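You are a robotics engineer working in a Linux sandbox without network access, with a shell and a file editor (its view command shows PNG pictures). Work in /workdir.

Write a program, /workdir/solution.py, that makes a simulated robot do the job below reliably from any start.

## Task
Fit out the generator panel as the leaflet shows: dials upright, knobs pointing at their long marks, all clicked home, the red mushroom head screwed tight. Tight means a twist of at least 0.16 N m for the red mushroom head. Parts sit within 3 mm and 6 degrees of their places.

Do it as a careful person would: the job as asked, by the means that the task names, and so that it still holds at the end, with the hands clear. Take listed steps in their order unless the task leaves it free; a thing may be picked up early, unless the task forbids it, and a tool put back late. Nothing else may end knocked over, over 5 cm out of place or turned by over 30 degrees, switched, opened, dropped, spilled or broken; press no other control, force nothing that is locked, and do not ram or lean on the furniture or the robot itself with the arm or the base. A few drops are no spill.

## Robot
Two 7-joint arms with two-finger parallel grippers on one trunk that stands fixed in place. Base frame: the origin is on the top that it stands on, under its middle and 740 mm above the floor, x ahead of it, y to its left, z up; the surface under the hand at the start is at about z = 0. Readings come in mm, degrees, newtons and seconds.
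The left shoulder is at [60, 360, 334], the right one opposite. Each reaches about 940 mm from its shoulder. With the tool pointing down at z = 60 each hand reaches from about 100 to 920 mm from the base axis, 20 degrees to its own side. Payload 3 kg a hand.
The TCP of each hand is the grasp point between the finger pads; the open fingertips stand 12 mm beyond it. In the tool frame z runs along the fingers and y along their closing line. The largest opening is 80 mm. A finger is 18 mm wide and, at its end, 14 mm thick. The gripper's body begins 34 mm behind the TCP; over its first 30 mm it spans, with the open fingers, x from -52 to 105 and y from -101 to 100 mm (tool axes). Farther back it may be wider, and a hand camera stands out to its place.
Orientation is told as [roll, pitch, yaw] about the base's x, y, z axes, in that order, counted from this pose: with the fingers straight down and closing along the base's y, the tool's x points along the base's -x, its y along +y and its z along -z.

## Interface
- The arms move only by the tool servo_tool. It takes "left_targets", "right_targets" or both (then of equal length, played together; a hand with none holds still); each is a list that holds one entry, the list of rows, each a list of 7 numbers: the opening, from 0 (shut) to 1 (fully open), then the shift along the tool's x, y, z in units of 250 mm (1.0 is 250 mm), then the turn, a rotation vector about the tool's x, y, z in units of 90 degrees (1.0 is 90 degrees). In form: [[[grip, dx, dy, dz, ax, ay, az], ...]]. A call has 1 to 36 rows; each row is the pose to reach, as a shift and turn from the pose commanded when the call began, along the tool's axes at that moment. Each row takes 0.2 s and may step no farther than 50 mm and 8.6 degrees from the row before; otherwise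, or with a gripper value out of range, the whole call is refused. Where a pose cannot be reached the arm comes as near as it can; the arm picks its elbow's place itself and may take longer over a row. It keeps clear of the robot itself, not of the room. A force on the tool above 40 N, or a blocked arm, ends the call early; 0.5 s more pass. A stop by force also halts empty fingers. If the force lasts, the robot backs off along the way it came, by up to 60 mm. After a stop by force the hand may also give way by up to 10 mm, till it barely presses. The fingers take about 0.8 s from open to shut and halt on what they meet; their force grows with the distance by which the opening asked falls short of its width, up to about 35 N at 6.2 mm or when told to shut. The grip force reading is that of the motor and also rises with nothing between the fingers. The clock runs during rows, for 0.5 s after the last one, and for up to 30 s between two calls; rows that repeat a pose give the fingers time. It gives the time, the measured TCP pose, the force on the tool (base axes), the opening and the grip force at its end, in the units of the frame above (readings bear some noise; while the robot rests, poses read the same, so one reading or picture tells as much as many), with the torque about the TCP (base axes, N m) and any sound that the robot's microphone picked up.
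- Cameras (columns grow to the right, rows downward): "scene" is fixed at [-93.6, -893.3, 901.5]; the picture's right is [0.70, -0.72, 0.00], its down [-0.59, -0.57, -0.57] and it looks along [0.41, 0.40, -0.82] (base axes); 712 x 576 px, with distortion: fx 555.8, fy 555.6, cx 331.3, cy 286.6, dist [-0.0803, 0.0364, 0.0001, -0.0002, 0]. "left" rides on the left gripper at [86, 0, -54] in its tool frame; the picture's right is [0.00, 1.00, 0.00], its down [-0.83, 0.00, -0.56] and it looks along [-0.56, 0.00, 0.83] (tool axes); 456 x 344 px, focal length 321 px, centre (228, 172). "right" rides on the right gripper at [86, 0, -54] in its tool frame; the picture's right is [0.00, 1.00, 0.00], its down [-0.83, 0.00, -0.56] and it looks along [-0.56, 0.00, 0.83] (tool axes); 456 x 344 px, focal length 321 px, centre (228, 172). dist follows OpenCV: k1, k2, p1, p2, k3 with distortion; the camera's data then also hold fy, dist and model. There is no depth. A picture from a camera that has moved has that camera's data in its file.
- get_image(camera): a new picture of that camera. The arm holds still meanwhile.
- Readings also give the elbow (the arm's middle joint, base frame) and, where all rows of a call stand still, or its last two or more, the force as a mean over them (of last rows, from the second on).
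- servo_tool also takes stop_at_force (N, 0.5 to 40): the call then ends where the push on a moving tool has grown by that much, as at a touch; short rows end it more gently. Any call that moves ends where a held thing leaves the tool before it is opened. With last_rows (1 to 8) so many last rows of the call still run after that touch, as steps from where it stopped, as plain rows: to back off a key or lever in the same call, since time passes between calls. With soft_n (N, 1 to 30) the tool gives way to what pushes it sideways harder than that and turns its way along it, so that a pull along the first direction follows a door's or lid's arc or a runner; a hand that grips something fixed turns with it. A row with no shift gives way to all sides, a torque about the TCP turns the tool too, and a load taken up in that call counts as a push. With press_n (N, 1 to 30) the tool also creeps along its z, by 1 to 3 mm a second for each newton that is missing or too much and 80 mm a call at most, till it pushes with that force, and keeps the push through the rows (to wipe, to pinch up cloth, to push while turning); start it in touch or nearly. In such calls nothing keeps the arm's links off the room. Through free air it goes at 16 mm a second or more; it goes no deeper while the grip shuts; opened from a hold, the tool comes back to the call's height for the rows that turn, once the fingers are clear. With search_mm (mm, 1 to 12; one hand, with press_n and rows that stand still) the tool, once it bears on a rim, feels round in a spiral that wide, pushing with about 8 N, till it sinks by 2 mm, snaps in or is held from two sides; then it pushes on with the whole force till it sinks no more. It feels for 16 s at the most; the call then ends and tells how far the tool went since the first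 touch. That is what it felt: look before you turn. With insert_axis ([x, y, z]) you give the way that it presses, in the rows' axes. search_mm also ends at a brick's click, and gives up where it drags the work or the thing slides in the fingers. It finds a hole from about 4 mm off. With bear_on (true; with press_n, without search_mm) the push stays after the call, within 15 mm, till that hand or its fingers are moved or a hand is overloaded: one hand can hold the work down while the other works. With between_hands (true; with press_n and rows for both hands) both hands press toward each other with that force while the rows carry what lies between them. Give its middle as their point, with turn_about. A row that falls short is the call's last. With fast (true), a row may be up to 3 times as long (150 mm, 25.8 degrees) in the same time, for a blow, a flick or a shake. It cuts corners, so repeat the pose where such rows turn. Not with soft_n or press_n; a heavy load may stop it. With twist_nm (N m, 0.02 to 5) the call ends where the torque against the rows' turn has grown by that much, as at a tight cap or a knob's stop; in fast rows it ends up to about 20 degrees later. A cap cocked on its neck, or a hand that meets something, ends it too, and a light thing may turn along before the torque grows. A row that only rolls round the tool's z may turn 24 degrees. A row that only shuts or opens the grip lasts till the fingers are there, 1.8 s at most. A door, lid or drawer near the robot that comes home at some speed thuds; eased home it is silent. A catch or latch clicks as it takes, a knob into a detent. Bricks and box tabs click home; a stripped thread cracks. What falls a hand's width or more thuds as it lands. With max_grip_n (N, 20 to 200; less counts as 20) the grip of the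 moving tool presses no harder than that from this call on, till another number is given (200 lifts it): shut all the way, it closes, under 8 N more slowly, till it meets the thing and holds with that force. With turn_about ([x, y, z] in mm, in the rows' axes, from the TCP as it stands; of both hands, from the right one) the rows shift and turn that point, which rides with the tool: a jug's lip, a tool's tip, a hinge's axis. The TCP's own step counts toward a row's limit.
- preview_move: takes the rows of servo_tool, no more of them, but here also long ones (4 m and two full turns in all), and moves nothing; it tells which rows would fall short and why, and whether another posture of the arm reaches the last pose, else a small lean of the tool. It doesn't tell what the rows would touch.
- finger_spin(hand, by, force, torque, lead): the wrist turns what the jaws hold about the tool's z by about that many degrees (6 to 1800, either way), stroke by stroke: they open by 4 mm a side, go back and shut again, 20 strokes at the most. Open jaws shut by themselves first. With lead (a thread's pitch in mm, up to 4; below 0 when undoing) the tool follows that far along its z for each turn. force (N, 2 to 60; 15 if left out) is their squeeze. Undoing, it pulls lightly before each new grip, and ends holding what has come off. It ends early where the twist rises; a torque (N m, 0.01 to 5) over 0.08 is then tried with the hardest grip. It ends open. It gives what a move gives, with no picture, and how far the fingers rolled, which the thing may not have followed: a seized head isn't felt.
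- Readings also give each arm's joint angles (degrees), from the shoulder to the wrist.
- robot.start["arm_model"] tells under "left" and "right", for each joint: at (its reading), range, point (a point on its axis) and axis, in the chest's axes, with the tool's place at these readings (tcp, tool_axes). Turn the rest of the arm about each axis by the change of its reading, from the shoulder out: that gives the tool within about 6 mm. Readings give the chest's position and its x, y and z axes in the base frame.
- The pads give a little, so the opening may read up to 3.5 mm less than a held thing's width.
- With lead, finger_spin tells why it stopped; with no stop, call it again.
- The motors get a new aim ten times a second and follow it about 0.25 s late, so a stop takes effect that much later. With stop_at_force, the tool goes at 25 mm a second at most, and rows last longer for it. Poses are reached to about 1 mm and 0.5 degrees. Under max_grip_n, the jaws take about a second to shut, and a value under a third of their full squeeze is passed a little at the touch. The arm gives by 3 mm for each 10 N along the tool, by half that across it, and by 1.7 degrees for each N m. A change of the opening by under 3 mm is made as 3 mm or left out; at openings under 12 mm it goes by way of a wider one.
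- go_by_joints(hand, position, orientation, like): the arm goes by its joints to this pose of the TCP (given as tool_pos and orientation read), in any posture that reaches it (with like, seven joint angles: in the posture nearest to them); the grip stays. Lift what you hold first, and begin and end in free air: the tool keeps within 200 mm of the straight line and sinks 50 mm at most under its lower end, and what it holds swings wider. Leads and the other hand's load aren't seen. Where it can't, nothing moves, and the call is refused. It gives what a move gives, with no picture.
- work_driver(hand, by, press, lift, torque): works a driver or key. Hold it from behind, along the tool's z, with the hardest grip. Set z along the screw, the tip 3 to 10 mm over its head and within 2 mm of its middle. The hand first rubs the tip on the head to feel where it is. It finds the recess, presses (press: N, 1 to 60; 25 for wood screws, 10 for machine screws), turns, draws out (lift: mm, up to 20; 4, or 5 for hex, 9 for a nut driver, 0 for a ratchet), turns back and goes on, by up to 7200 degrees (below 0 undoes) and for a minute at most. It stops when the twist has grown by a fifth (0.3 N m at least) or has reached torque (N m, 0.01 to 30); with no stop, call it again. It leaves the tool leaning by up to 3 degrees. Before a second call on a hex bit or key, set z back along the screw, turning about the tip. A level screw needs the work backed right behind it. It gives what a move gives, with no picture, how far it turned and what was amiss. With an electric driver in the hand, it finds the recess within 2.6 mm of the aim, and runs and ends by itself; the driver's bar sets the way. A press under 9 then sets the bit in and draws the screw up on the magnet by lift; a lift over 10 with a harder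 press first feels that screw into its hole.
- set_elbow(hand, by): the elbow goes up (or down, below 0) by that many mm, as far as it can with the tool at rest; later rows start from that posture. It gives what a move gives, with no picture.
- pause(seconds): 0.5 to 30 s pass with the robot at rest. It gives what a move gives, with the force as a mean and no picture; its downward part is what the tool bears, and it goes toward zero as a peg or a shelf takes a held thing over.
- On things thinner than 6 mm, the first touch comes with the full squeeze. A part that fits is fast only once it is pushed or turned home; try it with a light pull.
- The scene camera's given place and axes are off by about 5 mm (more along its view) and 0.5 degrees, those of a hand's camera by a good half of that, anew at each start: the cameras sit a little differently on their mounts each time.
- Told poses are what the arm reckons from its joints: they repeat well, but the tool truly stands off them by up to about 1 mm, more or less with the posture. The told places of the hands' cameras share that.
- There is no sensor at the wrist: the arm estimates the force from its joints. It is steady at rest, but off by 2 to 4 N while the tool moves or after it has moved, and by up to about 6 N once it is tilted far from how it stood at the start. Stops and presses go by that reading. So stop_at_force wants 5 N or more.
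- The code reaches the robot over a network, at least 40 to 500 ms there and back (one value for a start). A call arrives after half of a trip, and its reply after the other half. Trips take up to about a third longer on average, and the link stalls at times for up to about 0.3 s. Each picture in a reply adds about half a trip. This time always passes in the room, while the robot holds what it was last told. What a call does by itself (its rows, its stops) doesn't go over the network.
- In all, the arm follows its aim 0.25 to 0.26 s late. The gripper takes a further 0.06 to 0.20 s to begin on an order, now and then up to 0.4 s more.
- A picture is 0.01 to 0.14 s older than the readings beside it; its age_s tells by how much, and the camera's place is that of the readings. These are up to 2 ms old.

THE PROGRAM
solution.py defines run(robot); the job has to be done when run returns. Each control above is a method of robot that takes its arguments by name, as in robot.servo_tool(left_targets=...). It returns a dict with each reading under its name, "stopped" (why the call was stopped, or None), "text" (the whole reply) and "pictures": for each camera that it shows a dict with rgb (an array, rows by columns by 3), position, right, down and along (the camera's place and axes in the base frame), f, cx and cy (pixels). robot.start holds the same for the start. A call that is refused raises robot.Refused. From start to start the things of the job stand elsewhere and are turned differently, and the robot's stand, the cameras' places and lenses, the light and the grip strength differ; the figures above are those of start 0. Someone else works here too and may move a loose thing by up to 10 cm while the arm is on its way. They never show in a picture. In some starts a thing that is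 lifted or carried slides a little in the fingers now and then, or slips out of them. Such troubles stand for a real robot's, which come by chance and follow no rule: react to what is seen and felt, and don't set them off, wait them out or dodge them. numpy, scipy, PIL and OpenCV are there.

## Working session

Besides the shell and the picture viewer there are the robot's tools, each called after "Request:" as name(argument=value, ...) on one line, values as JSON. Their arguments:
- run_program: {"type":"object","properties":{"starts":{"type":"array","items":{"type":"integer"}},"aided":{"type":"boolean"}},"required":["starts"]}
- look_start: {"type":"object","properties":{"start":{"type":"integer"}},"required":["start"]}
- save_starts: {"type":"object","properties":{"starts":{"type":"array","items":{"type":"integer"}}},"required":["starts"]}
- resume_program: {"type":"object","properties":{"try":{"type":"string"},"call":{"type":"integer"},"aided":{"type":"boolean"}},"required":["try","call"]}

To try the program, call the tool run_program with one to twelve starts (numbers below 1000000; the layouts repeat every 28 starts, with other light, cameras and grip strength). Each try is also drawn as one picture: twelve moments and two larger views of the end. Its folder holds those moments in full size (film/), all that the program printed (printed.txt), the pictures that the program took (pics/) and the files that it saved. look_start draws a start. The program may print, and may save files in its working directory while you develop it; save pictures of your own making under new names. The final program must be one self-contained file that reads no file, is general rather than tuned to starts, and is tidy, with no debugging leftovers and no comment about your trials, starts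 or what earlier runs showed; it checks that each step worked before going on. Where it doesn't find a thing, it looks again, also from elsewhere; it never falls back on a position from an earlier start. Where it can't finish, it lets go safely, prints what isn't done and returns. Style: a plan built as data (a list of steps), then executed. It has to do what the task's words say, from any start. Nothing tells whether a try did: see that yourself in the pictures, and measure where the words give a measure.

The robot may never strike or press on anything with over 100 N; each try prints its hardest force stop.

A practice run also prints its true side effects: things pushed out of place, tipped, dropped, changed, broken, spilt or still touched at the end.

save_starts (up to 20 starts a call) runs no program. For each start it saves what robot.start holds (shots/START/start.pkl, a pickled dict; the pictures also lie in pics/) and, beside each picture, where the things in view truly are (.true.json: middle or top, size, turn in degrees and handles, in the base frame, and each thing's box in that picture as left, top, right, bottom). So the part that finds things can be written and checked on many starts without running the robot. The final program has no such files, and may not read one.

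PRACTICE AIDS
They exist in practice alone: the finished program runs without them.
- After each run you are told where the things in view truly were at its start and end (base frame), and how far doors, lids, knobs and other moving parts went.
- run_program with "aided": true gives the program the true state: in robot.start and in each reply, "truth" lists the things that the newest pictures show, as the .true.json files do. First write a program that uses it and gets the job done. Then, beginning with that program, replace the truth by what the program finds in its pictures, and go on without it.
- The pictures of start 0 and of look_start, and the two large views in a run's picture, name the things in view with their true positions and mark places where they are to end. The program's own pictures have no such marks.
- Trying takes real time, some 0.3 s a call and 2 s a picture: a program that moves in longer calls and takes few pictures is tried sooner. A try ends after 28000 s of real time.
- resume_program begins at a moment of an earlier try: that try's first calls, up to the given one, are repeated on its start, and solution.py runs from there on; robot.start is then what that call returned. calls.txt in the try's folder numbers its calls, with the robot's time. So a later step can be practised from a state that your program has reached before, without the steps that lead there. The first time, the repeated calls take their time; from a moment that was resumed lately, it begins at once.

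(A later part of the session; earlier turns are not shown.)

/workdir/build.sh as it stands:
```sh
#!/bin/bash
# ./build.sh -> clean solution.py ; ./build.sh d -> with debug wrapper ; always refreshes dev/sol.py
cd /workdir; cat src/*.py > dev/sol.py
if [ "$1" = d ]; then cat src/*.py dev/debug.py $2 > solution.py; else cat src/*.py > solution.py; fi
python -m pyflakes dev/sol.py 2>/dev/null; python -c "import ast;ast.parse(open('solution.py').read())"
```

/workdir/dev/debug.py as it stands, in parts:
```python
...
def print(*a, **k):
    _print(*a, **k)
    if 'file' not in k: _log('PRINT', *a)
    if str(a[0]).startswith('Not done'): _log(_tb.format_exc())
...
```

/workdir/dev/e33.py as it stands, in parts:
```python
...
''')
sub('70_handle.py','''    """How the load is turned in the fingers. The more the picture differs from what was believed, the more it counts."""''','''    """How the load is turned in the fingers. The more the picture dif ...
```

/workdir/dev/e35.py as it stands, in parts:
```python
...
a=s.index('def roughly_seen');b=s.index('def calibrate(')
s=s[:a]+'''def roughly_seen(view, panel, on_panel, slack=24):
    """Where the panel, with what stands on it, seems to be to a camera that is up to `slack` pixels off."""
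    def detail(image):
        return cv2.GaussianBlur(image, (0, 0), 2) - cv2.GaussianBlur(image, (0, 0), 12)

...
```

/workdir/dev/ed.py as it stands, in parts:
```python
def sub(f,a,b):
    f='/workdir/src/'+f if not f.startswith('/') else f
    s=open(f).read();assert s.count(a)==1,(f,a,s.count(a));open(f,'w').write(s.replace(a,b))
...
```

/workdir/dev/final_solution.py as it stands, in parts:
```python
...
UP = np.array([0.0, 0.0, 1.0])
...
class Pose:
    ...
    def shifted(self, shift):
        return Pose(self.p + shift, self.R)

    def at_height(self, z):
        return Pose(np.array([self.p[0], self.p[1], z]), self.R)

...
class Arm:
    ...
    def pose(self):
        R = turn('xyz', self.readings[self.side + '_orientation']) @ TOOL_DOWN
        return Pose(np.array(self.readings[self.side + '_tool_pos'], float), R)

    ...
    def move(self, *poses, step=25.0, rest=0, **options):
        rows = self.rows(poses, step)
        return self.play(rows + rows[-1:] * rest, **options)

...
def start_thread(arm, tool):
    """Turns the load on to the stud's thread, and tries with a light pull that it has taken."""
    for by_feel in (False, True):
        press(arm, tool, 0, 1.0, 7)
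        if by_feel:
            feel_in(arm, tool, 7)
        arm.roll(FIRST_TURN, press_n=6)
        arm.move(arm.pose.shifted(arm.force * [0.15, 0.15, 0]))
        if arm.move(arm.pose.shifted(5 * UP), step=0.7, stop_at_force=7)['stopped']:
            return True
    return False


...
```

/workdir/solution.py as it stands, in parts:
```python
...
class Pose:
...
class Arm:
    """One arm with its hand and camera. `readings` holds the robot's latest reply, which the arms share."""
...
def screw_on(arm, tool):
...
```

```bash
cd /workdir; cat src/*.py | md5sum; python - <<'E'
import sys; sys.path.insert(0,'dev')
from ed import *
sub('70_handle.py','''        if arm.move(arm.pose.shifted(5 * UP), step=0.7, stop_at_force=7)['stopped']:
            return True
    return False
''','''        if arm.move(arm.pose.shifted(9 * UP), step=0.7, stop_at_force=7)['stopped']:
            return True
        arm.move(tool.at_height(arm.pose.p[2]))
    return False
''')
E
grep -n "^class Arm" -A100 dev/final_solution.py; cat dev/mkres.py; sed -n 1626,1664p dev/final_solution.py
```

```text
99ed5fdc1723d023878c7d0f0a253941  -
933:class Arm:
934-    """One arm with its hand and camera. `readings` holds the robot's latest reply, which the arms share."""
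935-
936-    def __init__(self, robot, side, readings):
937-        self.robot, self.side, self.readings = robot, side, readings
938-        self.chain = Chain(robot.start, side)
939-        self.asked = min(self.opening, FULL_OPENING)
940-        self.mount, self.white, self.calibrated = np.zeros(6), 160.0, False
941-        self.part, self.held = None, None     # what the hand holds, and its pose in the tool's axes
942-        self.span = 0.0                       # how wide that is between the fingers
943-        self.failures = []                    # tool poses that the arm did not get to
944-
945-    @property
946-    def pose(self):
947-        R = turn('xyz', self.readings[self.side + '_orientation']) @ TOOL_DOWN
948-        return Pose(np.array(self.readings[self.side + '_tool_pos'], float), R)
949-
950-    @property
951-    def opening(self):
952-        return self.readings[self.side + '_gripper_width']
953-
954-    @property
955-    def joints(self):
956-        return np.array(self.readings[self.side + '_joint angles'], float)
957-
958-    @property
959-    def force(self):
960-        return np.array(self.readings[self.side + '_contact_force'], float)
961-
962-    def call(self, control, **arguments):
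963-        try:
964-            reply = getattr(self.robot, control)(**arguments)
965-        except self.robot.Refused as refusal:
966-            raise Refusal(f'{control} was refused: {refusal}') from None
967-        self.readings.update(reply)
968-        if self.part and not self.asked:
969-            self.check_hold()
970-        return reply
971-
972-    def holds(self):
973-        return -4 < self.opening - self.span < 7
974-
975-    def check_hold(self):
976-        """Notes where the load is, so that the search for it begins there if it has slipped out."""
977-        part = self.part
978-        part.pose = self.pose * self.held
979-        if not self.holds():
980-            part.lost, self.part = True, None
981-            raise Slip(f'the {part.name} slipped out of the fingers')
982-
983-    def rows(self, poses, step):
984-        """The rows that take the tool through these poses along straight lines, `step` mm a row."""
985-        changes = [np.zeros(6)]
986-        for pose in poses:
987-            change = self.pose.inverse() * pose
988-            goal = np.r_[change.p, Rotation.from_matrix(change.R).as_rotvec(degrees=True)]
989-            distance, angle = np.linalg.norm((goal - changes[-1]).reshape(2, 3), axis=1)
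990-            count = int(np.clip(np.ceil(max(distance / step, angle / 7)), 1, 34 // len(poses)))
991-            changes += list(np.linspace(changes[-1], goal, count + 1)[1:])
992-        return [[self.asked / FULL_OPENING, *(change / np.repeat([250, 90], 3)).tolist()] for change in changes[1:]]
993-
994-    def play(self, rows, **options):
995-        return self.call('servo_tool', **{self.side + '_targets': [rows]}, **options)
996-
997-    def move(self, *poses, step=25.0, rest=0, **options):
998-        rows = self.rows(poses, step)
999-        return self.play(rows + rows[-1:] * rest, **options)
1000-
1001-    def roll(self, degrees, **options):
1002-        """Turns the tool about its own axis."""
1003-        angles = np.linspace(0, degrees, int(np.ceil(abs(degrees) / 18)) + 1)[1:].tolist()
1004-        return self.play([[self.asked / FULL_OPENING, 0, 0, 0, 0, 0, angle / 90] for angle in angles], **options)
1005-
1006-    def spin(self, **options):
1007-        """Turns the load stroke by stroke, which leaves the fingers open."""
1008-        self.asked = self.span + PLAY
1009-        reply = self.call('finger_spin', hand=self.side, **options)
1010-        self.asked = self.opening
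1011-        return reply
1012-
1013-    def off(self, pose):
1014-        """How far the tool is from a pose, in mm and degrees."""
1015-        return np.linalg.norm(self.pose.p - pose.p), angle_of(self.pose.R.T @ pose.R)
1016-
1017-    def arrive(self, pose, **options):
1018-        """Moves through what should be free air."""
1019-        reply = self.move(pose, **options)
1020-        distance, angle = self.off(pose)
1021-        if reply['stopped'] or distance > 4 or angle > 3:
1022-            raise Trouble(f'the {self.side} hand stopped {distance:.0f} mm short: {reply["stopped"]}')
1023-
1024-    def can_reach(self, pose):
1025-        reply = self.call('preview_move', **{self.side + '_targets': [self.rows([pose], 25)]})
1026-        return 'every row is in reach' in reply['text']
1027-
1028-    def costs(self, ground, poses, opening, from_above=True):
1029-        """What each of these tool poses costs: dear near one where the arm has failed, barred where it has twice."""
1030-        blame = np.zeros(len(poses))
1031-        for failure in self.failures:
1032-            apart = np.linalg.norm([pose.p - failure.p for pose in poses], axis=1)
1033-            turned = np.degrees(Rotation.from_matrix([failure.R.T @ pose.R for pose in poses]).magnitude())
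"""mkres.py RUN PIC part -> res.py : state of the scene at a picture, for resume_program"""
import sys,pickle,glob,numpy as np
run,n,name=sys.argv[1],int(sys.argv[2]),sys.argv[3]
d=pickle.load(open(f'/workdir/runs/{run}/p{n:03d}.pkl','rb'));d0=pickle.load(open(f'/workdir/runs/{run}/p013.pkl','rb'))
L=lambda x:None if x is None else (x[0].tolist(),x[1].tolist())
st=pickle.load(open('/workdir/shots/0/start.pkl','rb'))
open('res.py','w').write(f'''
_mp=make_plan
def make_plan(scene):
    plan=_mp(scene)
    P=lambda x:None if x is None else Pose(np.array(x[0]),np.array(x[1]))
    scene.panel,scene.leaflet=P({L(d['panel'])}),P({L(d['leaflet'])})
    S={ {k:(L(v[0]),bool(v[1]),bool(v[2])) for k,v in d['parts'].items()} }
    for p in scene.parts: p.pose,p.mounted,p.lost=P(S[p.name][0]),*S[p.name][1:]
    r=scene.arms[0];r.mount,r.white,r.calibrated=np.array({d['mount'].tolist()}),np.array({np.array(d['white']).tolist()}),True
    scene.table=[a.chain.base for a in scene.arms]+list(scene.panel(PANEL_BOX[0][1]))+[np.array(x) for x in { [v[0][0].tolist() for v in d0['parts'].values() if v[0] is not None] }]
    def chart(scene):
        for spot in SURVEY_ROUNDS[0]: search_from_above(scene,scene.panel([*spot,0]),400)
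    return [Step('chart',chart)]+[s for s in plan if s.name=='fit the {name}']+plan[-1:]
''')
FIRST_TURN = 120.0       # by which a thread is started before the fingers first let go


def panel_seen(scene, arm, view):
    """The panel as this picture has it, which takes out the arm's own small errors."""
    def posed(numbers):
        return scene.panel.nudged(np.r_[numbers[:3], 0, 0, numbers[3]], about=arm.pose.p)

    numbers, share = fit(view, PANEL_PRINT, posed, (0.3, 0.3, 0.2, 0.04), scene.in_the_way(view, arm), (6, 3, 2),
                         finder=panel_edges)
    return posed(numbers) if share > 0.3 else scene.panel


def load_seen(arm, view):
    """How the load is turned in the fingers. The more the picture differs from the belief, the more it counts."""
    believed = arm.pose * arm.held

    def posed(numbers):
        return believed.nudged(np.r_[numbers[:3], 0, 0, numbers[3]])

    hidden = cover(view, [(fingers(arm.opening), arm.pose)], 3)
    numbers, share = fit(view, arm.part.shape, posed, (0.5, 0.5, 1, 5), hidden, (5, 3, 2, 1.5))
    trust = np.clip(abs(numbers[3]) / 6, 0.3, 0.9) if share > 0.35 else 0
    return arm.held * Pose.upright(0, 0, 0, trust * numbers[3])


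def line_up(scene, arm, spin):
    """Brings the load over its place, by sight; gives the tool's pose with the load home."""
    view = arm.look()
    panel = panel_seen(scene, arm, view)
    if arm.part.kind is KNOB:
        arm.held = load_seen(arm, view)
    tool = scene.home(arm.part, panel) * spin * arm.held.inverse()
    for _ in range(2):
        arm.move(tool.at_height(arm.pose.p[2] - 2), step=3, rest=1)
        if np.linalg.norm((arm.pose.p - tool.p)[:2]) < 0.7:
            break
    return tool
```

```bash
cd /workdir; cat > dev/thr.py <<'E'

OFFSET = 0.0
def run(robot):
    arm = Arm.__new__(Arm)
    arm.robot, arm.side, arm.readings, arm.asked, arm.part, arm.span = robot, 'right', dict(robot.start), 0.0, None, 40.0
    call = arm.call
    def logged(control, **a):
        r = call(control, **a)
        print(control, {k: v for k, v in a.items() if 'targets' not in k and k != 'hand'}.keys(), r['right_tool_pos'], r['right_orientation'][2], r['right_joint angles'][6], (r['stopped'] or '')[:60], r.get('fingers rolled', ''))
        return r
    arm.call = logged
    tool = Pose(np.array([390.4 + OFFSET, -561.5, 86.4]), arm.pose.R)
    arm.move(tool.at_height(arm.pose.p[2] - 2), step=3, rest=1)
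    print('tight', screw_on(arm, tool))
E
cat src/*.py dev/thr.py > solution.py
```

```text
(no output)
```

Request:
resume_program(try="033_start152", call=151)

```text
start 152: the program ran to its end; ended at 459 s after 8 calls; force stops 0; side effects: none; picture: runs/042_start152/film.png
truly, at the start (base frame, mm): yellow stop collar middle [460.0, -227.0, 5.0], turned -96.0 degrees; black panel meter middle [166.0, -263.0, 21.0], turned -86.0 degrees; grey panel meter middle [452.0, -147.0, 21.0], turned -104.0 degrees; white panel meter middle [350.0, -153.0, 21.0], turned -115.0 degrees; white pilot lamp middle [490.0, -675.0, 19.0], turned -125.0 degrees; yellow pilot lamp middle [250.0, -654.0, 19.0], turned -116.0 degrees; green pilot lamp middle [203.0, -719.0, 19.0], turned -105.0 degrees; blue pilot lamp middle [346.0, -717.0, 19.0], turned -102.0 degrees; red pilot lamp middle [289.0, -722.0, 19.0], turned -91.0 degrees; square green pushbutton middle [361.0, -653.0, 19.0], turned -85.0 degrees; square red pushbutton middle [484.0, -748.0, 19.0], turned -89.0 degrees; square black pushbutton middle [188.0, -660.0, 19.0], turned -104.0 degrees; black pointer knob middle [307.0, -225.0, 10.0], turned -124.0 degrees; blue pointer knob middle [177.0, -341.0, 10.0], turned -84.0 degrees; red mushroom head middle [369.0, -228.0, 13.0], turned -80.0 degrees; swab tube middle [433.0, 180.0, 40.0], turned -90.0 degrees
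truly, at the end (base frame, mm): yellow stop collar middle [390.0, -563.0, 55.0], turned -156.0 degrees; black panel meter middle [390.0, -342.0, 41.0], turned -90.0 degrees; grey panel meter middle [390.0, -416.0, 41.0], turned -90.0 degrees; white panel meter middle [390.0, -490.0, 41.0], turned -90.0 degrees; white pilot lamp middle [490.0, -675.0, 19.0], turned -125.0 degrees; yellow pilot lamp middle [250.0, -654.0, 19.0], turned -116.0 degrees; green pilot lamp middle [203.0, -719.0, 19.0], turned -105.0 degrees; blue pilot lamp middle [346.0, -717.0, 19.0], turned -102.0 degrees; red pilot lamp middle [289.0, -722.0, 19.0], turned -91.0 degrees; square green pushbutton middle [361.0, -653.0, 19.0], turned -85.0 degrees; square red pushbutton middle [484.0, -748.0, 19.0], turned -89.0 degrees; square black pushbutton middle [188.0, -660.0, 19.0], turned -104.0 degrees; black pointer knob middle [307.0, -225.0, 10.0], turned -124.0 degrees; blue pointer knob middle [190.0, -258.0, 10.0], turned -81.0 degrees; red mushroom head middle [390.0, -562.0, 78.0], turned -146.0 degrees; leaflet middle [620.0, -377.0, 133.0], turned -88.0 degrees
servo_tool dict_keys([]) [390.5, -561.3, 104.9] -7.4 -23.6  
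servo_tool dict_keys(['stop_at_force']) [389.4, -561.8, 90.5] -7.5 -23.9 stopped in row 16 (right hand): the force on the tool change 
servo_tool dict_keys(['press_n']) [390.7, -561.6, 90.1] -127.9 93.7  
servo_tool dict_keys([]) [390.7, -561.6, 90.1] -127.8 93.4  
servo_tool dict_keys(['stop_at_force']) [390.7, -561.6, 90.1] -128.0 93.6 stopped in row 6 (right hand): the force on the tool changed 
finger_spin dict_keys(['by', 'lead', 'force', 'torque']) [390.0, -562.0, 87.7] -137.6 101.3  910.0
finger_spin dict_keys(['by', 'lead', 'force', 'torque']) [390.2, -562.2, 87.1] 43.7 -75.2 the twist at the wrist rose to the torque asked for 41.0
finger_spin dict_keys(['by', 'lead', 'force', 'torque']) [390.5, -562.0, 86.9] 36.1 -68.2 the twist at the wrist rose to the torque asked for 1.0
tight True
```

```bash
cd /workdir; sed -i 's/^OFFSET = 0.0/OFFSET = 3.0/' solution.py; grep -n "^OFFSET" solution.py
```

```text
1945:OFFSET = 3.0
```

Request:
resume_program(try="033_start152", call=151)

```text
start 152: the program ran to its end; ended at 480 s after 14 calls; force stops 0; side effects: none; picture: runs/043_start152/film.png
truly, at the start (base frame, mm): yellow stop collar middle [460.0, -227.0, 5.0], turned -96.0 degrees; black panel meter middle [166.0, -263.0, 21.0], turned -86.0 degrees; grey panel meter middle [452.0, -147.0, 21.0], turned -104.0 degrees; white panel meter middle [350.0, -153.0, 21.0], turned -115.0 degrees; white pilot lamp middle [490.0, -675.0, 19.0], turned -125.0 degrees; yellow pilot lamp middle [250.0, -654.0, 19.0], turned -116.0 degrees; green pilot lamp middle [203.0, -719.0, 19.0], turned -105.0 degrees; blue pilot lamp middle [346.0, -717.0, 19.0], turned -102.0 degrees; red pilot lamp middle [289.0, -722.0, 19.0], turned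 -91.0 degrees; square green pushbutton middle [361.0, -653.0, 19.0], turned -85.0 degrees; square red pushbutton middle [484.0, -748.0, 19.0], turned -89.0 degrees; square black pushbutton middle [188.0, -660.0, 19.0], turned -104.0 degrees; black pointer knob middle [307.0, -225.0, 10.0], turned -124.0 degrees; blue pointer knob middle [177.0, -341.0, 10.0], turned -84.0 degrees; red mushroom head middle [369.0, -228.0, 13.0], turned -80.0 degrees; swab tube middle [433.0, 180.0, 40.0], turned -90.0 degrees
truly, at the end (base frame, mm): yellow stop collar middle [390.0, -563.0, 55.0], turned -156.0 degrees; black panel meter middle [390.0, -342.0, 41.0], turned -90.0 degrees; grey panel meter middle [390.0, -416.0, 41.0], turned -90.0 degrees; white panel meter middle [390.0, -490.0, 41.0], turned -90.0 degrees; white pilot lamp middle [490.0, -675.0, 19.0], turned -125.0 degrees; yellow pilot lamp middle [250.0, -654.0, 19.0], turned -116.0 degrees; green pilot lamp middle [203.0, -719.0, 19.0], turned -105.0 degrees; blue pilot lamp middle [346.0, -717.0, 19.0], turned -102.0 degrees; red pilot lamp middle [289.0, -722.0, 19.0], turned -91.0 degrees; square green pushbutton middle [361.0, -653.0, 19.0], turned -85.0 degrees; square red pushbutton middle [484.0, -748.0, 19.0], turned -89.0 degrees; square black pushbutton middle [188.0, -660.0, 19.0], turned -104.0 degrees; black pointer knob middle [307.0, -225.0, 10.0], turned -124.0 degrees; blue pointer knob middle [190.0, -258.0, 10.0], turned -81.0 degrees; red mushroom head middle [390.0, -562.0, 78.0], turned -145.0 degrees; leaflet middle [620.0, -377.0, 133.0], turned -88.0 degrees
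servo_tool dict_keys([]) [393.3, -561.4, 105.4] -7.4 -23.3  
servo_tool dict_keys(['stop_at_force']) [393.0, -561.7, 95.4] -7.4 -23.4 stopped in row 12 (right hand): the force on the tool change 
servo_tool dict_keys(['press_n']) [394.1, -562.2, 95.4] -127.9 94.3  
servo_tool dict_keys([]) [394.1, -562.2, 95.4] -127.9 94.3  
servo_tool dict_keys(['stop_at_force']) [393.2, -561.5, 101.9] -127.7 94.9  
servo_tool dict_keys([]) [393.6, -561.6, 101.6] -7.6 -23.7  
servo_tool dict_keys(['stop_at_force']) [393.6, -562.1, 95.5] -7.0 -24.7 stopped in row 10 (right hand): the force on the tool change 
servo_tool dict_keys(['press_n', 'search_mm', 'insert_axis']) [389.5, -561.9, 90.7] -7.2 -25.6 stopped in row 4 (right hand): it sank and bears again, or i 
servo_tool dict_keys(['press_n']) [390.7, -561.5, 90.1] -127.4 91.4  
servo_tool dict_keys([]) [390.7, -561.5, 90.1] -127.4 91.3  
servo_tool dict_keys(['stop_at_force']) [390.7, -561.5, 90.1] -127.3 91.3 stopped in row 5 (right hand): the force on the tool changed 
finger_spin dict_keys(['by', 'lead', 'force', 'torque']) [390.6, -561.7, 87.4] -137.4 97.8  910.0
finger_spin dict_keys(['by', 'lead', 'force', 'torque']) [390.2, -562.3, 86.6] 44.0 -78.6 the twist at the wrist rose to the torque asked for 42.0
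finger_spin dict_keys(['by', 'lead', 'force', 'torque']) [390.6, -562.0, 86.4] 37.2 -72.4 the twist at the wrist rose to the torque asked for 1.0
tight True
```

```bash
cd /workdir; ./build.sh; md5sum solution.py; diff dev/final_solution.py solution.py; grep -n -E "open\(|pickle|OFFSET|truth" solution.py; awk 'length>120' solution.py | wc -l; rm -rf dev/src_044; cp -r src dev/src_044; ls runs | sed 's/.*start//' | sort -n | uniq | tr '\n' ' '
```

```text
c00b699e379010ef036b5914b2459e4b  solution.py
1714c1714
<         if arm.move(arm.pose.shifted(5 * UP), step=0.7, stop_at_force=7)['stopped']:
---
>         if arm.move(arm.pose.shifted(9 * UP), step=0.7, stop_at_force=7)['stopped']:
1715a1716
>         arm.move(tool.at_height(arm.pose.p[2]))
0
0 1 2 3 4 5 6 7 8 9 10 11 12 13 14 15 16 17 18 19 20 21 22 23 24 25 26 27 28 29 32 40 44 45 46 47 48 49 50 51 52 53 54 55 58 60 62 63 67 68 72 77 113 114 115 116 117 118 119 120 121 122 123 124 125 126 127 128 129 130 131 132 133 134 135 136 137 138 139 140 141 144 151 152 156 157 161 162 
```

Request:
run_program(starts=[163,164,165,166,167,168,169,170,171,172,173,174], aided=false)

```text
start 163: the program ran to its end; ended at 767 s after 366 calls; force stops 0; side effects: none; picture: runs/044_start163/film.png
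truly, at the start (base frame, mm): yellow stop collar middle [421.0, -256.0, 5.0], turned -91.0 degrees; black panel meter middle [168.0, -183.0, 21.0], turned -74.0 degrees; grey panel meter middle [508.0, -157.0, 21.0], turned -122.0 degrees; white panel meter middle [430.0, -149.0, 21.0], turned -75.0 degrees; white pilot lamp middle [480.0, -701.0, 19.0], turned -69.0 degrees; yellow pilot lamp middle [292.0, -650.0, 19.0], turned -118.0 degrees; green pilot lamp middle [227.0, -744.0, 19.0], turned -93.0 degrees; blue pilot lamp middle [385.0, -724.0, 19.0], turned -87.0 degrees; red pilot lamp middle [180.0, -611.0, 19.0], turned -82.0 degrees; square green pushbutton middle [481.0, -619.0, 19.0], turned -64.0 degrees; square red pushbutton middle [546.0, -687.0, 19.0], turned -95.0 degrees; square black pushbutton middle [191.0, -660.0, 19.0], turned -85.0 degrees; black pointer knob middle [311.0, -200.0, 10.0], turned -85.0 degrees; blue pointer knob middle [238.0, -234.0, 10.0], turned -62.0 degrees; red mushroom head middle [470.0, -362.0, 13.0], turned -84.0 degrees; teal caddy middle [333.0, 25.0, 14.0], turned -90.0 degrees
truly, at the end (base frame, mm): yellow stop collar middle [390.0, -562.0, 55.0], turned 171.0 degrees; black panel meter middle [390.0, -342.0, 41.0], turned -90.0 degrees; grey panel meter middle [390.0, -416.0, 41.0], turned -89.0 degrees; white panel meter middle [390.0, -490.0, 41.0], turned -89.0 degrees; white pilot lamp middle [325.0, -334.0, 45.0], turned 5.0 degrees; yellow pilot lamp middle [325.0, -392.0, 45.0], turned -73.0 degrees; green pilot lamp middle [325.0, -450.0, 45.0], turned -26.0 degrees; blue pilot lamp middle [325.0, -508.0, 45.0], turned -42.0 degrees; red pilot lamp middle [325.0, -566.0, 45.0], turned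 -44.0 degrees; square green pushbutton middle [268.0, -334.0, 45.0], turned -90.0 degrees; square red pushbutton middle [268.0, -392.0, 45.0], turned 0.0 degrees; square black pushbutton middle [268.0, -450.0, 45.0], turned -1.0 degrees; black pointer knob middle [268.0, -508.0, 60.0], turned -91.0 degrees; blue pointer knob middle [268.0, -566.0, 60.0], turned -91.0 degrees; red mushroom head middle [390.0, -562.0, 78.0], turned -18.0 degrees; leaflet middle [616.0, -427.0, 133.0], turned -91.0 degrees
grey meter: the fingers missed the grey meter
grey meter: things have shifted round the grey meter

start 164: the program ran to its end; ended at 654 s after 307 calls; force stops 0; side effects: none; picture: runs/044_start164/film.png
truly, at the start (base frame, mm): yellow stop collar middle [443.0, -227.0, 5.0], turned -88.0 degrees; black panel meter middle [250.0, -167.0, 21.0], turned -99.0 degrees; grey panel meter middle [516.0, -191.0, 21.0], turned -74.0 degrees; white panel meter middle [400.0, -146.0, 21.0], turned -114.0 degrees; white pilot lamp middle [349.0, -734.0, 19.0], turned -91.0 degrees; yellow pilot lamp middle [191.0, -593.0, 19.0], turned -108.0 degrees; green pilot lamp middle [271.0, -642.0, 19.0], turned -105.0 degrees; blue pilot lamp middle [456.0, -638.0, 19.0], turned -99.0 degrees; red pilot lamp middle [302.0, -713.0, 19.0], turned -97.0 degrees; square green pushbutton middle [368.0, -648.0, 19.0], turned -106.0 degrees; square red pushbutton middle [431.0, -726.0, 19.0], turned -121.0 degrees; square black pushbutton middle [179.0, -681.0, 19.0], turned -96.0 degrees; black pointer knob middle [296.0, -245.0, 10.0], turned -88.0 degrees; blue pointer knob middle [181.0, -216.0, 10.0], turned -69.0 degrees; red mushroom head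 middle [377.0, -246.0, 13.0], turned -98.0 degrees; leaflet middle [597.0, -491.0, 133.0], turned -87.0 degrees
truly, at the end (base frame, mm): yellow stop collar middle [390.0, -562.0, 55.0], turned -118.0 degrees; black panel meter middle [390.0, -342.0, 41.0], turned -90.0 degrees; grey panel meter middle [390.0, -416.0, 41.0], turned -90.0 degrees; white panel meter middle [390.0, -490.0, 41.0], turned -90.0 degrees; white pilot lamp middle [325.0, -334.0, 45.0], turned -30.0 degrees; yellow pilot lamp middle [325.0, -392.0, 45.0], turned -100.0 degrees; green pilot lamp middle [325.0, -450.0, 45.0], turned -90.0 degrees; blue pilot lamp middle [325.0, -508.0, 45.0], turned -78.0 degrees; red pilot lamp middle [325.0, -566.0, 45.0], turned -44.0 degrees; square green pushbutton middle [268.0, -334.0, 45.0], turned 0.0 degrees; square red pushbutton middle [268.0, -392.0, 45.0], turned -90.0 degrees; square black pushbutton middle [268.0, -450.0, 45.0], turned 0.0 degrees; black pointer knob middle [268.0, -508.0, 60.0], turned -91.0 degrees; blue pointer knob middle [268.0, -566.0, 60.0], turned -90.0 degrees; red mushroom head middle [390.0, -562.0, 78.0], turned 1.0 degrees; leaflet middle [597.0, -491.0, 133.0], turned -87.0 degrees
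yellow collar: the fingers missed the yellow collar

start 165: the program ran to its end; ended at 625 s after 291 calls; force stops 0; side effects: none; picture: runs/044_start165/film.png
truly, at the start (base frame, mm): yellow stop collar middle [451.0, -124.0, 5.0], turned -102.0 degrees; black panel meter middle [153.0, -104.0, 21.0], turned -71.0 degrees; grey panel meter middle [421.0, -31.0, 21.0], turned -90.0 degrees; white panel meter middle [296.0, -45.0, 21.0], turned -94.0 degrees; white pilot lamp middle [449.0, -644.0, 19.0], turned -120.0 degrees; yellow pilot lamp middle [345.0, -614.0, 19.0], turned -100.0 degrees; green pilot lamp middle [242.0, -613.0, 19.0], turned -124.0 degrees; blue pilot lamp middle [449.0, -565.0, 19.0], turned -54.0 degrees; red pilot lamp middle [237.0, -548.0, 19.0], turned -75.0 degrees; square green pushbutton middle [371.0, -563.0, 19.0], turned -74.0 degrees; square red pushbutton middle [517.0, -627.0, 19.0], turned -81.0 degrees; square black pushbutton middle [134.0, -549.0, 19.0], turned -115.0 degrees; black pointer knob middle [295.0, -114.0, 10.0], turned -75.0 degrees; red mushroom head middle [366.0, -134.0, 13.0], turned -76.0 degrees; leaflet middle [610.0, -327.0, 133.0], turned -95.0 degrees; teal caddy middle [333.0, 125.0, 14.0], turned -90.0 degrees
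truly, at the end (base frame, mm): yellow stop collar middle [391.0, -461.0, 55.0], turned 1.0 degrees; black panel meter middle [390.0, -242.0, 41.0], turned -90.0 degrees; grey panel meter middle [390.0, -316.0, 41.0], turned -90.0 degrees; white panel meter middle [390.0, -390.0, 41.0], turned -90.0 degrees; white pilot lamp middle [325.0, -234.0, 45.0], turned -60.0 degrees; yellow pilot lamp middle [325.0, -292.0, 45.0], turned -33.0 degrees; green pilot lamp middle [325.0, -350.0, 45.0], turned -71.0 degrees; blue pilot lamp middle [325.0, -408.0, 45.0], turned -32.0 degrees; red pilot lamp middle [325.0, -466.0, 45.0], turned -53.0 degrees; square green pushbutton middle [268.0, -234.0, 45.0], turned 0.0 degrees; square red pushbutton middle [268.0, -292.0, 45.0], turned 0.0 degrees; square black pushbutton middle [268.0, -350.0, 45.0], turned -90.0 degrees; black pointer knob middle [268.0, -408.0, 60.0], turned -90.0 degrees; blue pointer knob middle [268.0, -466.0, 60.0], turned -90.0 degrees; red mushroom head middle [390.0, -462.0, 78.0], turned 1.0 degrees; leaflet middle [610.0, -327.0, 133.0], turned -95.0 degrees

start 166: the program ran to its end; ended at 695 s after 341 calls; force stops 0; side effects: none; picture: runs/044_start166/film.png
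truly, at the start (base frame, mm): yellow stop collar middle [481.0, -140.0, 5.0], turned -89.0 degrees; black panel meter middle [128.0, -67.0, 21.0], turned -92.0 degrees; grey panel meter middle [492.0, -40.0, 21.0], turned -66.0 degrees; white panel meter middle [343.0, -66.0, 21.0], turned -72.0 degrees; white pilot lamp middle [354.0, -647.0, 19.0], turned -83.0 degrees; yellow pilot lamp middle [168.0, -446.0, 19.0], turned -125.0 degrees; blue pilot lamp middle [434.0, -544.0, 19.0], turned -118.0 degrees; red pilot lamp middle [233.0, -628.0, 19.0], turned -117.0 degrees; square green pushbutton middle [356.0, -565.0, 19.0], turned -94.0 degrees; square red pushbutton middle [423.0, -639.0, 19.0], turned -102.0 degrees; square black pushbutton middle [225.0, -557.0, 19.0], turned -109.0 degrees; black pointer knob middle [193.0, -256.0, 10.0], turned -89.0 degrees; blue pointer knob middle [252.0, -83.0, 10.0], turned -107.0 degrees; red mushroom head middle [364.0, -136.0, 13.0], turned -84.0 degrees; leaflet middle [601.0, -413.0, 133.0], turned -83.0 degrees; teal caddy middle [333.0, 125.0, 14.0], turned -90.0 degrees
truly, at the end (base frame, mm): yellow stop collar middle [390.0, -462.0, 55.0], turned 151.0 degrees; black panel meter middle [390.0, -242.0, 41.0], turned -90.0 degrees; grey panel meter middle [390.0, -316.0, 41.0], turned -90.0 degrees; white panel meter middle [390.0, -390.0, 41.0], turned -90.0 degrees; white pilot lamp middle [325.0, -234.0, 45.0], turned -15.0 degrees; yellow pilot lamp middle [325.0, -292.0, 45.0], turned -42.0 degrees; green pilot lamp middle [325.0, -350.0, 45.0], turned -41.0 degrees; blue pilot lamp middle [325.0, -408.0, 45.0], turned -88.0 degrees; red pilot lamp middle [325.0, -466.0, 45.0], turned -79.0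 degrees; square green pushbutton middle [268.0, -234.0, 45.0], turned 0.0 degrees; square red pushbutton middle [268.0, -292.0, 45.0], turned -89.0 degrees; square black pushbutton middle [268.0, -350.0, 45.0], turned 0.0 degrees; black pointer knob middle [268.0, -408.0, 60.0], turned -89.0 degrees; blue pointer knob middle [268.0, -466.0, 60.0], turned -91.0 degrees; red mushroom head middle [390.0, -462.0, 78.0], turned -1.0 degrees; leaflet middle [601.0, -413.0, 133.0], turned -83.0 degrees
black knob: go_by_joints was refused: it found no way there; nothing moved

start 167: the program ran to its end; ended at 722 s after 313 calls; force stops 0; side effects: none; picture: runs/044_start167/film.png
truly, at the start (base frame, mm): yellow stop collar middle [445.0, -255.0, 5.0], turned -88.0 degrees; black panel meter middle [233.0, -163.0, 21.0], turned -122.0 degrees; grey panel meter middle [442.0, -150.0, 21.0], turned -87.0 degrees; white panel meter middle [332.0, -162.0, 21.0], turned -77.0 degrees; white pilot lamp middle [357.0, -742.0, 19.0], turned -79.0 degrees; yellow pilot lamp middle [269.0, -647.0, 19.0], turned -74.0 degrees; green pilot lamp middle [179.0, -675.0, 19.0], turned -123.0 degrees; blue pilot lamp middle [418.0, -676.0, 19.0], turned -57.0 degrees; red pilot lamp middle [263.0, -714.0, 19.0], turned -107.0 degrees; square green pushbutton middle [354.0, -662.0, 19.0], turned -116.0 degrees; square red pushbutton middle [419.0, -749.0, 19.0], turned -74.0 degrees; square black pushbutton middle [190.0, -591.0, 19.0], turned -90.0 degrees; black pointer knob middle [182.0, -275.0, 10.0], turned -98.0 degrees; blue pointer knob middle [278.0, -252.0, 10.0], turned -73.0 degrees; red mushroom head middle [357.0, -228.0, 13.0], turned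 -86.0 degrees; teal caddy middle [333.0, 25.0, 14.0], turned -90.0 degrees
truly, at the end (base frame, mm): yellow stop collar middle [390.0, -563.0, 55.0], turned -50.0 degrees; black panel meter middle [390.0, -342.0, 41.0], turned -90.0 degrees; grey panel meter middle [390.0, -416.0, 41.0], turned -90.0 degrees; white panel meter middle [390.0, -490.0, 41.0], turned -90.0 degrees; white pilot lamp middle [325.0, -334.0, 45.0], turned -19.0 degrees; yellow pilot lamp middle [325.0, -392.0, 45.0], turned -28.0 degrees; green pilot lamp middle [325.0, -450.0, 45.0], turned -63.0 degrees; blue pilot lamp middle [325.0, -508.0, 45.0], turned -27.0 degrees; red pilot lamp middle [325.0, -566.0, 45.0], turned -69.0 degrees; square green pushbutton middle [268.0, -334.0, 45.0], turned 0.0 degrees; square red pushbutton middle [268.0, -392.0, 45.0], turned 90.0 degrees; square black pushbutton middle [268.0, -450.0, 45.0], turned -90.0 degrees; black pointer knob middle [268.0, -508.0, 60.0], turned -89.0 degrees; blue pointer knob middle [268.0, -566.0, 60.0], turned -90.0 degrees; red mushroom head middle [390.0, -562.0, 78.0], turned -127.0 degrees; leaflet middle [567.0, -521.0, 133.0], turned -91.0 degrees

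start 168: the program ran to its end; ended at 656 s after 316 calls; force stops 1, the hardest at 40 N; side effects: none; picture: runs/044_start168/film.png
truly, at the start (base frame, mm): yellow stop collar middle [492.0, -219.0, 5.0], turned -105.0 degrees; white panel meter middle [291.0, -152.0, 21.0], turned -71.0 degrees; white pilot lamp middle [349.0, -707.0, 19.0], turned -86.0 degrees; yellow pilot lamp middle [241.0, -669.0, 19.0], turned -97.0 degrees; green pilot lamp middle [171.0, -692.0, 19.0], turned -118.0 degrees; blue pilot lamp middle [419.0, -644.0, 19.0], turned -97.0 degrees; red pilot lamp middle [297.0, -696.0, 19.0], turned -79.0 degrees; square green pushbutton middle [362.0, -642.0, 19.0], turned -62.0 degrees; square red pushbutton middle [410.0, -721.0, 19.0], turned -80.0 degrees; square black pushbutton middle [167.0, -641.0, 19.0], turned -92.0 degrees; black pointer knob middle [298.0, -246.0, 10.0], turned -76.0 degrees; blue pointer knob middle [183.0, -294.0, 10.0], turned -86.0 degrees; teal caddy middle [333.0, 25.0, 14.0], turned -90.0 degrees
truly, at the end (base frame, mm): yellow stop collar middle [391.0, -562.0, 55.0], turned -164.0 degrees; black panel meter middle [390.0, -342.0, 41.0], turned -90.0 degrees; grey panel meter middle [390.0, -416.0, 41.0], turned -90.0 degrees; white panel meter middle [390.0, -490.0, 41.0], turned -90.0 degrees; white pilot lamp middle [325.0, -334.0, 45.0], turned -25.0 degrees; yellow pilot lamp middle [325.0, -392.0, 45.0], turned -37.0 degrees; green pilot lamp middle [325.0, -450.0, 45.0], turned -50.0 degrees; blue pilot lamp middle [325.0, -508.0, 45.0], turned 38.0 degrees; red pilot lamp middle [325.0, -566.0, 45.0], turned -34.0 degrees; square green pushbutton middle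 [268.0, -334.0, 45.0], turned 0.0 degrees; square red pushbutton middle [268.0, -392.0, 45.0], turned 90.0 degrees; square black pushbutton middle [268.0, -450.0, 45.0], turned 0.0 degrees; black pointer knob middle [268.0, -508.0, 60.0], turned -90.0 degrees; blue pointer knob middle [268.0, -566.0, 60.0], turned -89.0 degrees; red mushroom head middle [390.0, -562.0, 78.0], turned 2.0 degrees; leaflet middle [556.0, -543.0, 133.0], turned -89.0 degrees

start 169: the program ran to its end; ended at 771 s after 340 calls; force stops 0; side effects: none; picture: runs/044_start169/film.png
truly, at the start (base frame, mm): yellow stop collar middle [423.0, -148.0, 5.0], turned -76.0 degrees; black panel meter middle [188.0, -56.0, 21.0], turned -83.0 degrees; grey panel meter middle [455.0, -31.0, 21.0], turned -86.0 degrees; white panel meter middle [292.0, -60.0, 21.0], turned -76.0 degrees; white pilot lamp middle [368.0, -622.0, 19.0], turned -105.0 degrees; yellow pilot lamp middle [176.0, -455.0, 19.0], turned -76.0 degrees; green pilot lamp middle [243.0, -592.0, 19.0], turned -77.0 degrees; blue pilot lamp middle [418.0, -582.0, 19.0], turned -104.0 degrees; red pilot lamp middle [300.0, -643.0, 19.0], turned -91.0 degrees; square green pushbutton middle [346.0, -571.0, 19.0], turned -105.0 degrees; square red pushbutton middle [421.0, -652.0, 19.0], turned -76.0 degrees; square black pushbutton middle [178.0, -509.0, 19.0], turned -53.0 degrees; black pointer knob middle [168.0, -144.0, 10.0], turned -125.0 degrees; blue pointer knob middle [116.0, -229.0, 10.0], turned -65.0 degrees; red mushroom head middle [358.0, -106.0, 13.0], turned -89.0 degrees; leaflet middle [584.0, -394.0, 133.0], turned -89.0 degrees
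truly, at the end (base frame, mm): yellow stop collar middle [390.0, -461.0, 55.0], turned 149.0 degrees; black panel meter middle [390.0, -242.0, 41.0], turned -90.0 degrees; grey panel meter middle [390.0, -316.0, 41.0], turned -90.0 degrees; white panel meter middle [390.0, -390.0, 41.0], turned -90.0 degrees; white pilot lamp middle [325.0, -234.0, 45.0], turned -60.0 degrees; yellow pilot lamp middle [325.0, -292.0, 45.0], turned -9.0 degrees; green pilot lamp middle [325.0, -350.0, 45.0], turned -32.0 degrees; blue pilot lamp middle [325.0, -408.0, 45.0], turned -74.0 degrees; red pilot lamp middle [325.0, -466.0, 45.0], turned -61.0 degrees; square green pushbutton middle [268.0, -234.0, 45.0], turned 0.0 degrees; square red pushbutton middle [268.0, -292.0, 45.0], turned 0.0 degrees; square black pushbutton middle [268.0, -350.0, 45.0], turned 0.0 degrees; black pointer knob middle [268.0, -408.0, 60.0], turned -89.0 degrees; blue pointer knob middle [268.0, -466.0, 60.0], turned -90.0 degrees; red mushroom head middle [390.0, -462.0, 78.0], turned 145.0 degrees; leaflet middle [584.0, -394.0, 133.0], turned -89.0 degrees
white meter: the white meter does not show in its place

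start 170: the program ran to its end; ended at 783 s after 330 calls; force stops 0; side effects: none; picture: runs/044_start170/film.png
truly, at the start (base frame, mm): yellow stop collar middle [445.0, -238.0, 5.0], turned -82.0 degrees; black panel meter middle [163.0, -199.0, 21.0], turned -67.0 degrees; grey panel meter middle [437.0, -168.0, 21.0], turned -85.0 degrees; white panel meter middle [313.0, -154.0, 21.0], turned -74.0 degrees; white pilot lamp middle [350.0, -708.0, 19.0], turned -98.0 degrees; yellow pilot lamp middle [289.0, -678.0, 19.0], turned -99.0 degrees; green pilot lamp middle [202.0, -727.0, 19.0], turned -121.0 degrees; blue pilot lamp middle [401.0, -629.0, 19.0], turned -95.0 degrees; red pilot lamp middle [277.0, -740.0, 19.0], turned -97.0 degrees; square green pushbutton middle [478.0, -620.0, 19.0], turned -56.0 degrees; square red pushbutton middle [458.0, -723.0, 19.0], turned -89.0 degrees; square black pushbutton middle [184.0, -623.0, 19.0], turned -115.0 degrees; black pointer knob middle [322.0, -247.0, 10.0], turned -73.0 degrees; blue pointer knob middle [159.0, -266.0, 10.0], turned -116.0 degrees; red mushroom head middle [377.0, -250.0, 13.0], turned -86.0 degrees; teal caddy middle [333.0, 25.0, 14.0], turned -90.0 degrees
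truly, at the end (base frame, mm): yellow stop collar middle [391.0, -561.0, 55.0], turned 30.0 degrees; black panel meter middle [390.0, -342.0, 41.0], turned -90.0 degrees; grey panel meter middle [390.0, -416.0, 41.0], turned -90.0 degrees; white panel meter middle [390.0, -490.0, 41.0], turned -90.0 degrees; white pilot lamp middle [325.0, -334.0, 45.0], turned -38.0 degrees; yellow pilot lamp middle [325.0, -392.0, 45.0], turned -54.0 degrees; green pilot lamp middle [325.0, -450.0, 45.0], turned -62.0 degrees; blue pilot lamp middle [325.0, -508.0, 45.0], turned -42.0 degrees; red pilot lamp middle [325.0, -566.0, 45.0], turned -65.0 degrees; square green pushbutton middle [268.0, -334.0, 45.0], turned 0.0 degrees; square red pushbutton middle [268.0, -392.0, 45.0], turned 0.0 degrees; square black pushbutton middle [268.0, -450.0, 45.0], turned -90.0 degrees; black pointer knob middle [268.0, -508.0, 60.0], turned -90.0 degrees; blue pointer knob middle [268.0, -566.0, 60.0], turned -89.0 degrees; red mushroom head middle [390.0, -562.0, 78.0], turned -62.0 degrees; leaflet middle [588.0, -325.0, 133.0], turned -89.0 degrees

start 171: the program ran to its end; ended at 661 s after 316 calls; force stops 0; side effects: none; picture: runs/044_start171/film.png
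truly, at the start (base frame, mm): yellow stop collar middle [433.0, -156.0, 5.0], turned -101.0 degrees; grey panel meter middle [516.0, -98.0, 21.0], turned -104.0 degrees; white panel meter middle [397.0, -66.0, 21.0], turned -92.0 degrees; white pilot lamp middle [459.0, -503.0, 19.0], turned -104.0 degrees; yellow pilot lamp middle [264.0, -546.0, 19.0], turned -85.0 degrees; green pilot lamp middle [187.0, -631.0, 19.0], turned -97.0 degrees; blue pilot lamp middle [463.0, -563.0, 19.0], turned -105.0 degrees; red pilot lamp middle [262.0, -599.0, 19.0], turned -118.0 degrees; square green pushbutton middle [370.0, -576.0, 19.0], turned -81.0 degrees; square red pushbutton middle [413.0, -636.0, 19.0], turned -79.0 degrees; square black pushbutton middle [173.0, -508.0, 19.0], turned -109.0 degrees; black pointer knob middle [185.0, -216.0, 10.0], turned -78.0 degrees; blue pointer knob middle [317.0, -71.0, 10.0], turned -70.0 degrees; red mushroom head middle [354.0, -135.0, 13.0], turned -101.0 degrees; leaflet middle [601.0, -384.0, 133.0], turned -87.0 degrees; teal caddy middle [333.0, 125.0, 14.0], turned -90.0 degrees
truly, at the end (base frame, mm): yellow stop collar middle [390.0, -463.0, 55.0], turned -62.0 degrees; black panel meter middle [390.0, -242.0, 41.0], turned -90.0 degrees; grey panel meter middle [390.0, -316.0, 41.0], turned -90.0 degrees; white panel meter middle [390.0, -390.0, 41.0], turned -90.0 degrees; white pilot lamp middle [325.0, -234.0, 45.0], turned -59.0 degrees; yellow pilot lamp middle [325.0, -292.0, 45.0], turned -33.0 degrees; green pilot lamp middle [325.0, -350.0, 45.0], turned -30.0 degrees; blue pilot lamp middle [325.0, -408.0, 45.0], turned -82.0 degrees; red pilot lamp middle [325.0, -466.0, 45.0], turned -88.0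 degrees; square green pushbutton middle [268.0, -234.0, 45.0], turned 0.0 degrees; square red pushbutton middle [268.0, -292.0, 45.0], turned 0.0 degrees; square black pushbutton middle [268.0, -350.0, 45.0], turned -90.0 degrees; black pointer knob middle [268.0, -408.0, 60.0], turned -90.0 degrees; blue pointer knob middle [268.0, -466.0, 60.0], turned -90.0 degrees; red mushroom head middle [390.0, -462.0, 78.0], turned -91.0 degrees; leaflet middle [601.0, -384.0, 133.0], turned -87.0 degrees

start 172: the program ran to its end; ended at 762 s after 334 calls; force stops 0; side effects: none; picture: runs/044_start172/film.png
truly, at the start (base frame, mm): yellow stop collar middle [441.0, -115.0, 5.0], turned -103.0 degrees; black panel meter middle [132.0, -118.0, 21.0], turned -89.0 degrees; grey panel meter middle [427.0, -40.0, 21.0], turned -100.0 degrees; white panel meter middle [331.0, -62.0, 21.0], turned -108.0 degrees; white pilot lamp middle [357.0, -607.0, 19.0], turned -75.0 degrees; yellow pilot lamp middle [280.0, -532.0, 19.0], turned -87.0 degrees; green pilot lamp middle [179.0, -621.0, 19.0], turned -69.0 degrees; blue pilot lamp middle [462.0, -563.0, 19.0], turned -120.0 degrees; red pilot lamp middle [274.0, -580.0, 19.0], turned -81.0 degrees; square green pushbutton middle [349.0, -554.0, 19.0], turned -78.0 degrees; square red pushbutton middle [462.0, -627.0, 19.0], turned -104.0 degrees; square black pushbutton middle [178.0, -452.0, 19.0], turned -82.0 degrees; black pointer knob middle [200.0, -208.0, 10.0], turned -117.0 degrees; blue pointer knob middle [308.0, -135.0, 10.0], turned -56.0 degrees; red mushroom head middle [367.0, -138.0, 13.0], turned -96.0 degrees; leaflet middle [613.0, -376.0, 133.0], turned -86.0 degrees
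truly, at the end (base frame, mm): yellow stop collar middle [391.0, -462.0, 55.0], turned -178.0 degrees; black panel meter middle [390.0, -242.0, 41.0], turned -90.0 degrees; grey panel meter middle [390.0, -316.0, 41.0], turned -90.0 degrees; white panel meter middle [390.0, -390.0, 41.0], turned -90.0 degrees; white pilot lamp middle [325.0, -234.0, 45.0], turned -7.0 degrees; yellow pilot lamp middle [325.0, -292.0, 45.0], turned 3.0 degrees; green pilot lamp middle [325.0, -350.0, 45.0], turned -2.0 degrees; blue pilot lamp middle [325.0, -408.0, 45.0], turned -90.0 degrees; red pilot lamp middle [325.0, -466.0, 45.0], turned -59.0 degrees; square green pushbutton middle [268.0, -234.0, 45.0], turned 0.0 degrees; square red pushbutton middle [268.0, -292.0, 45.0], turned -90.0 degrees; square black pushbutton middle [268.0, -350.0, 45.0], turned 0.0 degrees; black pointer knob middle [268.0, -408.0, 60.0], turned -89.0 degrees; blue pointer knob middle [268.0, -466.0, 60.0], turned -89.0 degrees; red mushroom head middle [390.0, -462.0, 78.0], turned -74.0 degrees; leaflet middle [613.0, -376.0, 133.0], turned -86.0 degrees

start 173: the program ran to its end; ended at 726 s after 342 calls; force stops 0; side effects: none; picture: runs/044_start173/film.png
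truly, at the start (base frame, mm): yellow stop collar middle [487.0, -153.0, 5.0], turned -104.0 degrees; black panel meter middle [133.0, -83.0, 21.0], turned -65.0 degrees; grey panel meter middle [493.0, -67.0, 21.0], turned -103.0 degrees; white panel meter middle [385.0, -52.0, 21.0], turned -105.0 degrees; white pilot lamp middle [362.0, -657.0, 19.0], turned -88.0 degrees; green pilot lamp middle [287.0, -549.0, 19.0], turned -100.0 degrees; blue pilot lamp middle [468.0, -594.0, 19.0], turned -91.0 degrees; red pilot lamp middle [417.0, -538.0, 19.0], turned -91.0 degrees; square green pushbutton middle [348.0, -554.0, 19.0], turned -87.0 degrees; square red pushbutton middle [470.0, -545.0, 19.0], turned -123.0 degrees; black pointer knob middle [168.0, -232.0, 10.0], turned -58.0 degrees; blue pointer knob middle [294.0, -79.0, 10.0], turned -99.0 degrees; red mushroom head middle [370.0, -139.0, 13.0], turned -96.0 degrees; leaflet middle [613.0, -429.0, 133.0], turned -88.0 degrees; teal caddy middle [333.0, 125.0, 14.0], turned -90.0 degrees; swab tube middle [433.0, 280.0, 40.0], turned -90.0 degrees
truly, at the end (base frame, mm): yellow stop collar middle [390.0, -461.0, 55.0], turned -156.0 degrees; black panel meter middle [390.0, -242.0, 41.0], turned -90.0 degrees; grey panel meter middle [390.0, -316.0, 41.0], turned -90.0 degrees; white panel meter middle [390.0, -390.0, 41.0], turned -90.0 degrees; white pilot lamp middle [325.0, -234.0, 45.0], turned -20.0 degrees; yellow pilot lamp middle [325.0, -292.0, 45.0], turned -33.0 degrees; green pilot lamp middle [325.0, -350.0, 45.0], turned -56.0 degrees; blue pilot lamp middle [325.0, -408.0, 45.0], turned -128.0 degrees; red pilot lamp middle [325.0, -466.0, 45.0], turned -60.0 degrees; square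 green pushbutton middle [268.0, -234.0, 45.0], turned 0.0 degrees; square red pushbutton middle [268.0, -292.0, 45.0], turned 0.0 degrees; square black pushbutton middle [268.0, -350.0, 45.0], turned 1.0 degrees; black pointer knob middle [268.0, -408.0, 60.0], turned -89.0 degrees; blue pointer knob middle [268.0, -466.0, 60.0], turned -90.0 degrees; red mushroom head middle [390.0, -462.0, 78.0], turned -154.0 degrees; leaflet middle [613.0, -429.0, 133.0], turned -88.0 degrees

start 174: the program ran to its end; ended at 855 s after 329 calls; force stops 0; side effects: none; picture: runs/044_start174/film.png
truly, at the start (base frame, mm): yellow stop collar middle [446.0, -126.0, 5.0], turned -89.0 degrees; grey panel meter middle [446.0, -41.0, 21.0], turned -94.0 degrees; white panel meter middle [306.0, -39.0, 21.0], turned -95.0 degrees; white pilot lamp middle [241.0, -575.0, 19.0], turned -96.0 degrees; yellow pilot lamp middle [311.0, -569.0, 19.0], turned -97.0 degrees; green pilot lamp middle [207.0, -629.0, 19.0], turned -94.0 degrees; blue pilot lamp middle [461.0, -584.0, 19.0], turned -59.0 degrees; red pilot lamp middle [292.0, -620.0, 19.0], turned -122.0 degrees; square green pushbutton middle [358.0, -570.0, 19.0], turned -86.0 degrees; square red pushbutton middle [445.0, -651.0, 19.0], turned -112.0 degrees; square black pushbutton middle [143.0, -488.0, 19.0], turned -98.0 degrees; black pointer knob middle [167.0, -239.0, 10.0], turned -117.0 degrees; red mushroom head middle [357.0, -127.0, 13.0], turned -87.0 degrees; leaflet middle [598.0, -304.0, 133.0], turned -94.0 degrees; teal caddy middle [333.0, 125.0, 14.0], turned -90.0 degrees
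truly, at the end (base frame, mm): yellow stop collar middle [391.0, -462.0, 55.0], turned 8.0 degrees; black panel meter middle [390.0, -242.0, 41.0], turned -90.0 degrees; grey panel meter middle [390.0, -316.0, 41.0], turned -90.0 degrees; white panel meter middle [390.0, -390.0, 41.0], turned -90.0 degrees; white pilot lamp middle [325.0, -234.0, 45.0], turned -21.0 degrees; yellow pilot lamp middle [325.0, -292.0, 45.0], turned -38.0 degrees; green pilot lamp middle [325.0, -350.0, 45.0], turned -34.0 degrees; blue pilot lamp middle [325.0, -408.0, 45.0], turned -51.0 degrees; red pilot lamp middle [325.0, -466.0, 45.0], turned -100.0 degrees; square green pushbutton middle [268.0, -234.0, 45.0], turned 0.0 degrees; square red pushbutton middle [268.0, -292.0, 45.0], turned -90.0 degrees; square black pushbutton middle [268.0, -350.0, 45.0], turned 0.0 degrees; black pointer knob middle [268.0, -408.0, 60.0], turned -89.0 degrees; blue pointer knob middle [268.0, -466.0, 60.0], turned -91.0 degrees; red mushroom head middle [390.0, -462.0, 78.0], turned -160.0 degrees; leaflet middle [598.0, -304.0, 133.0], turned -94.0 degrees
```

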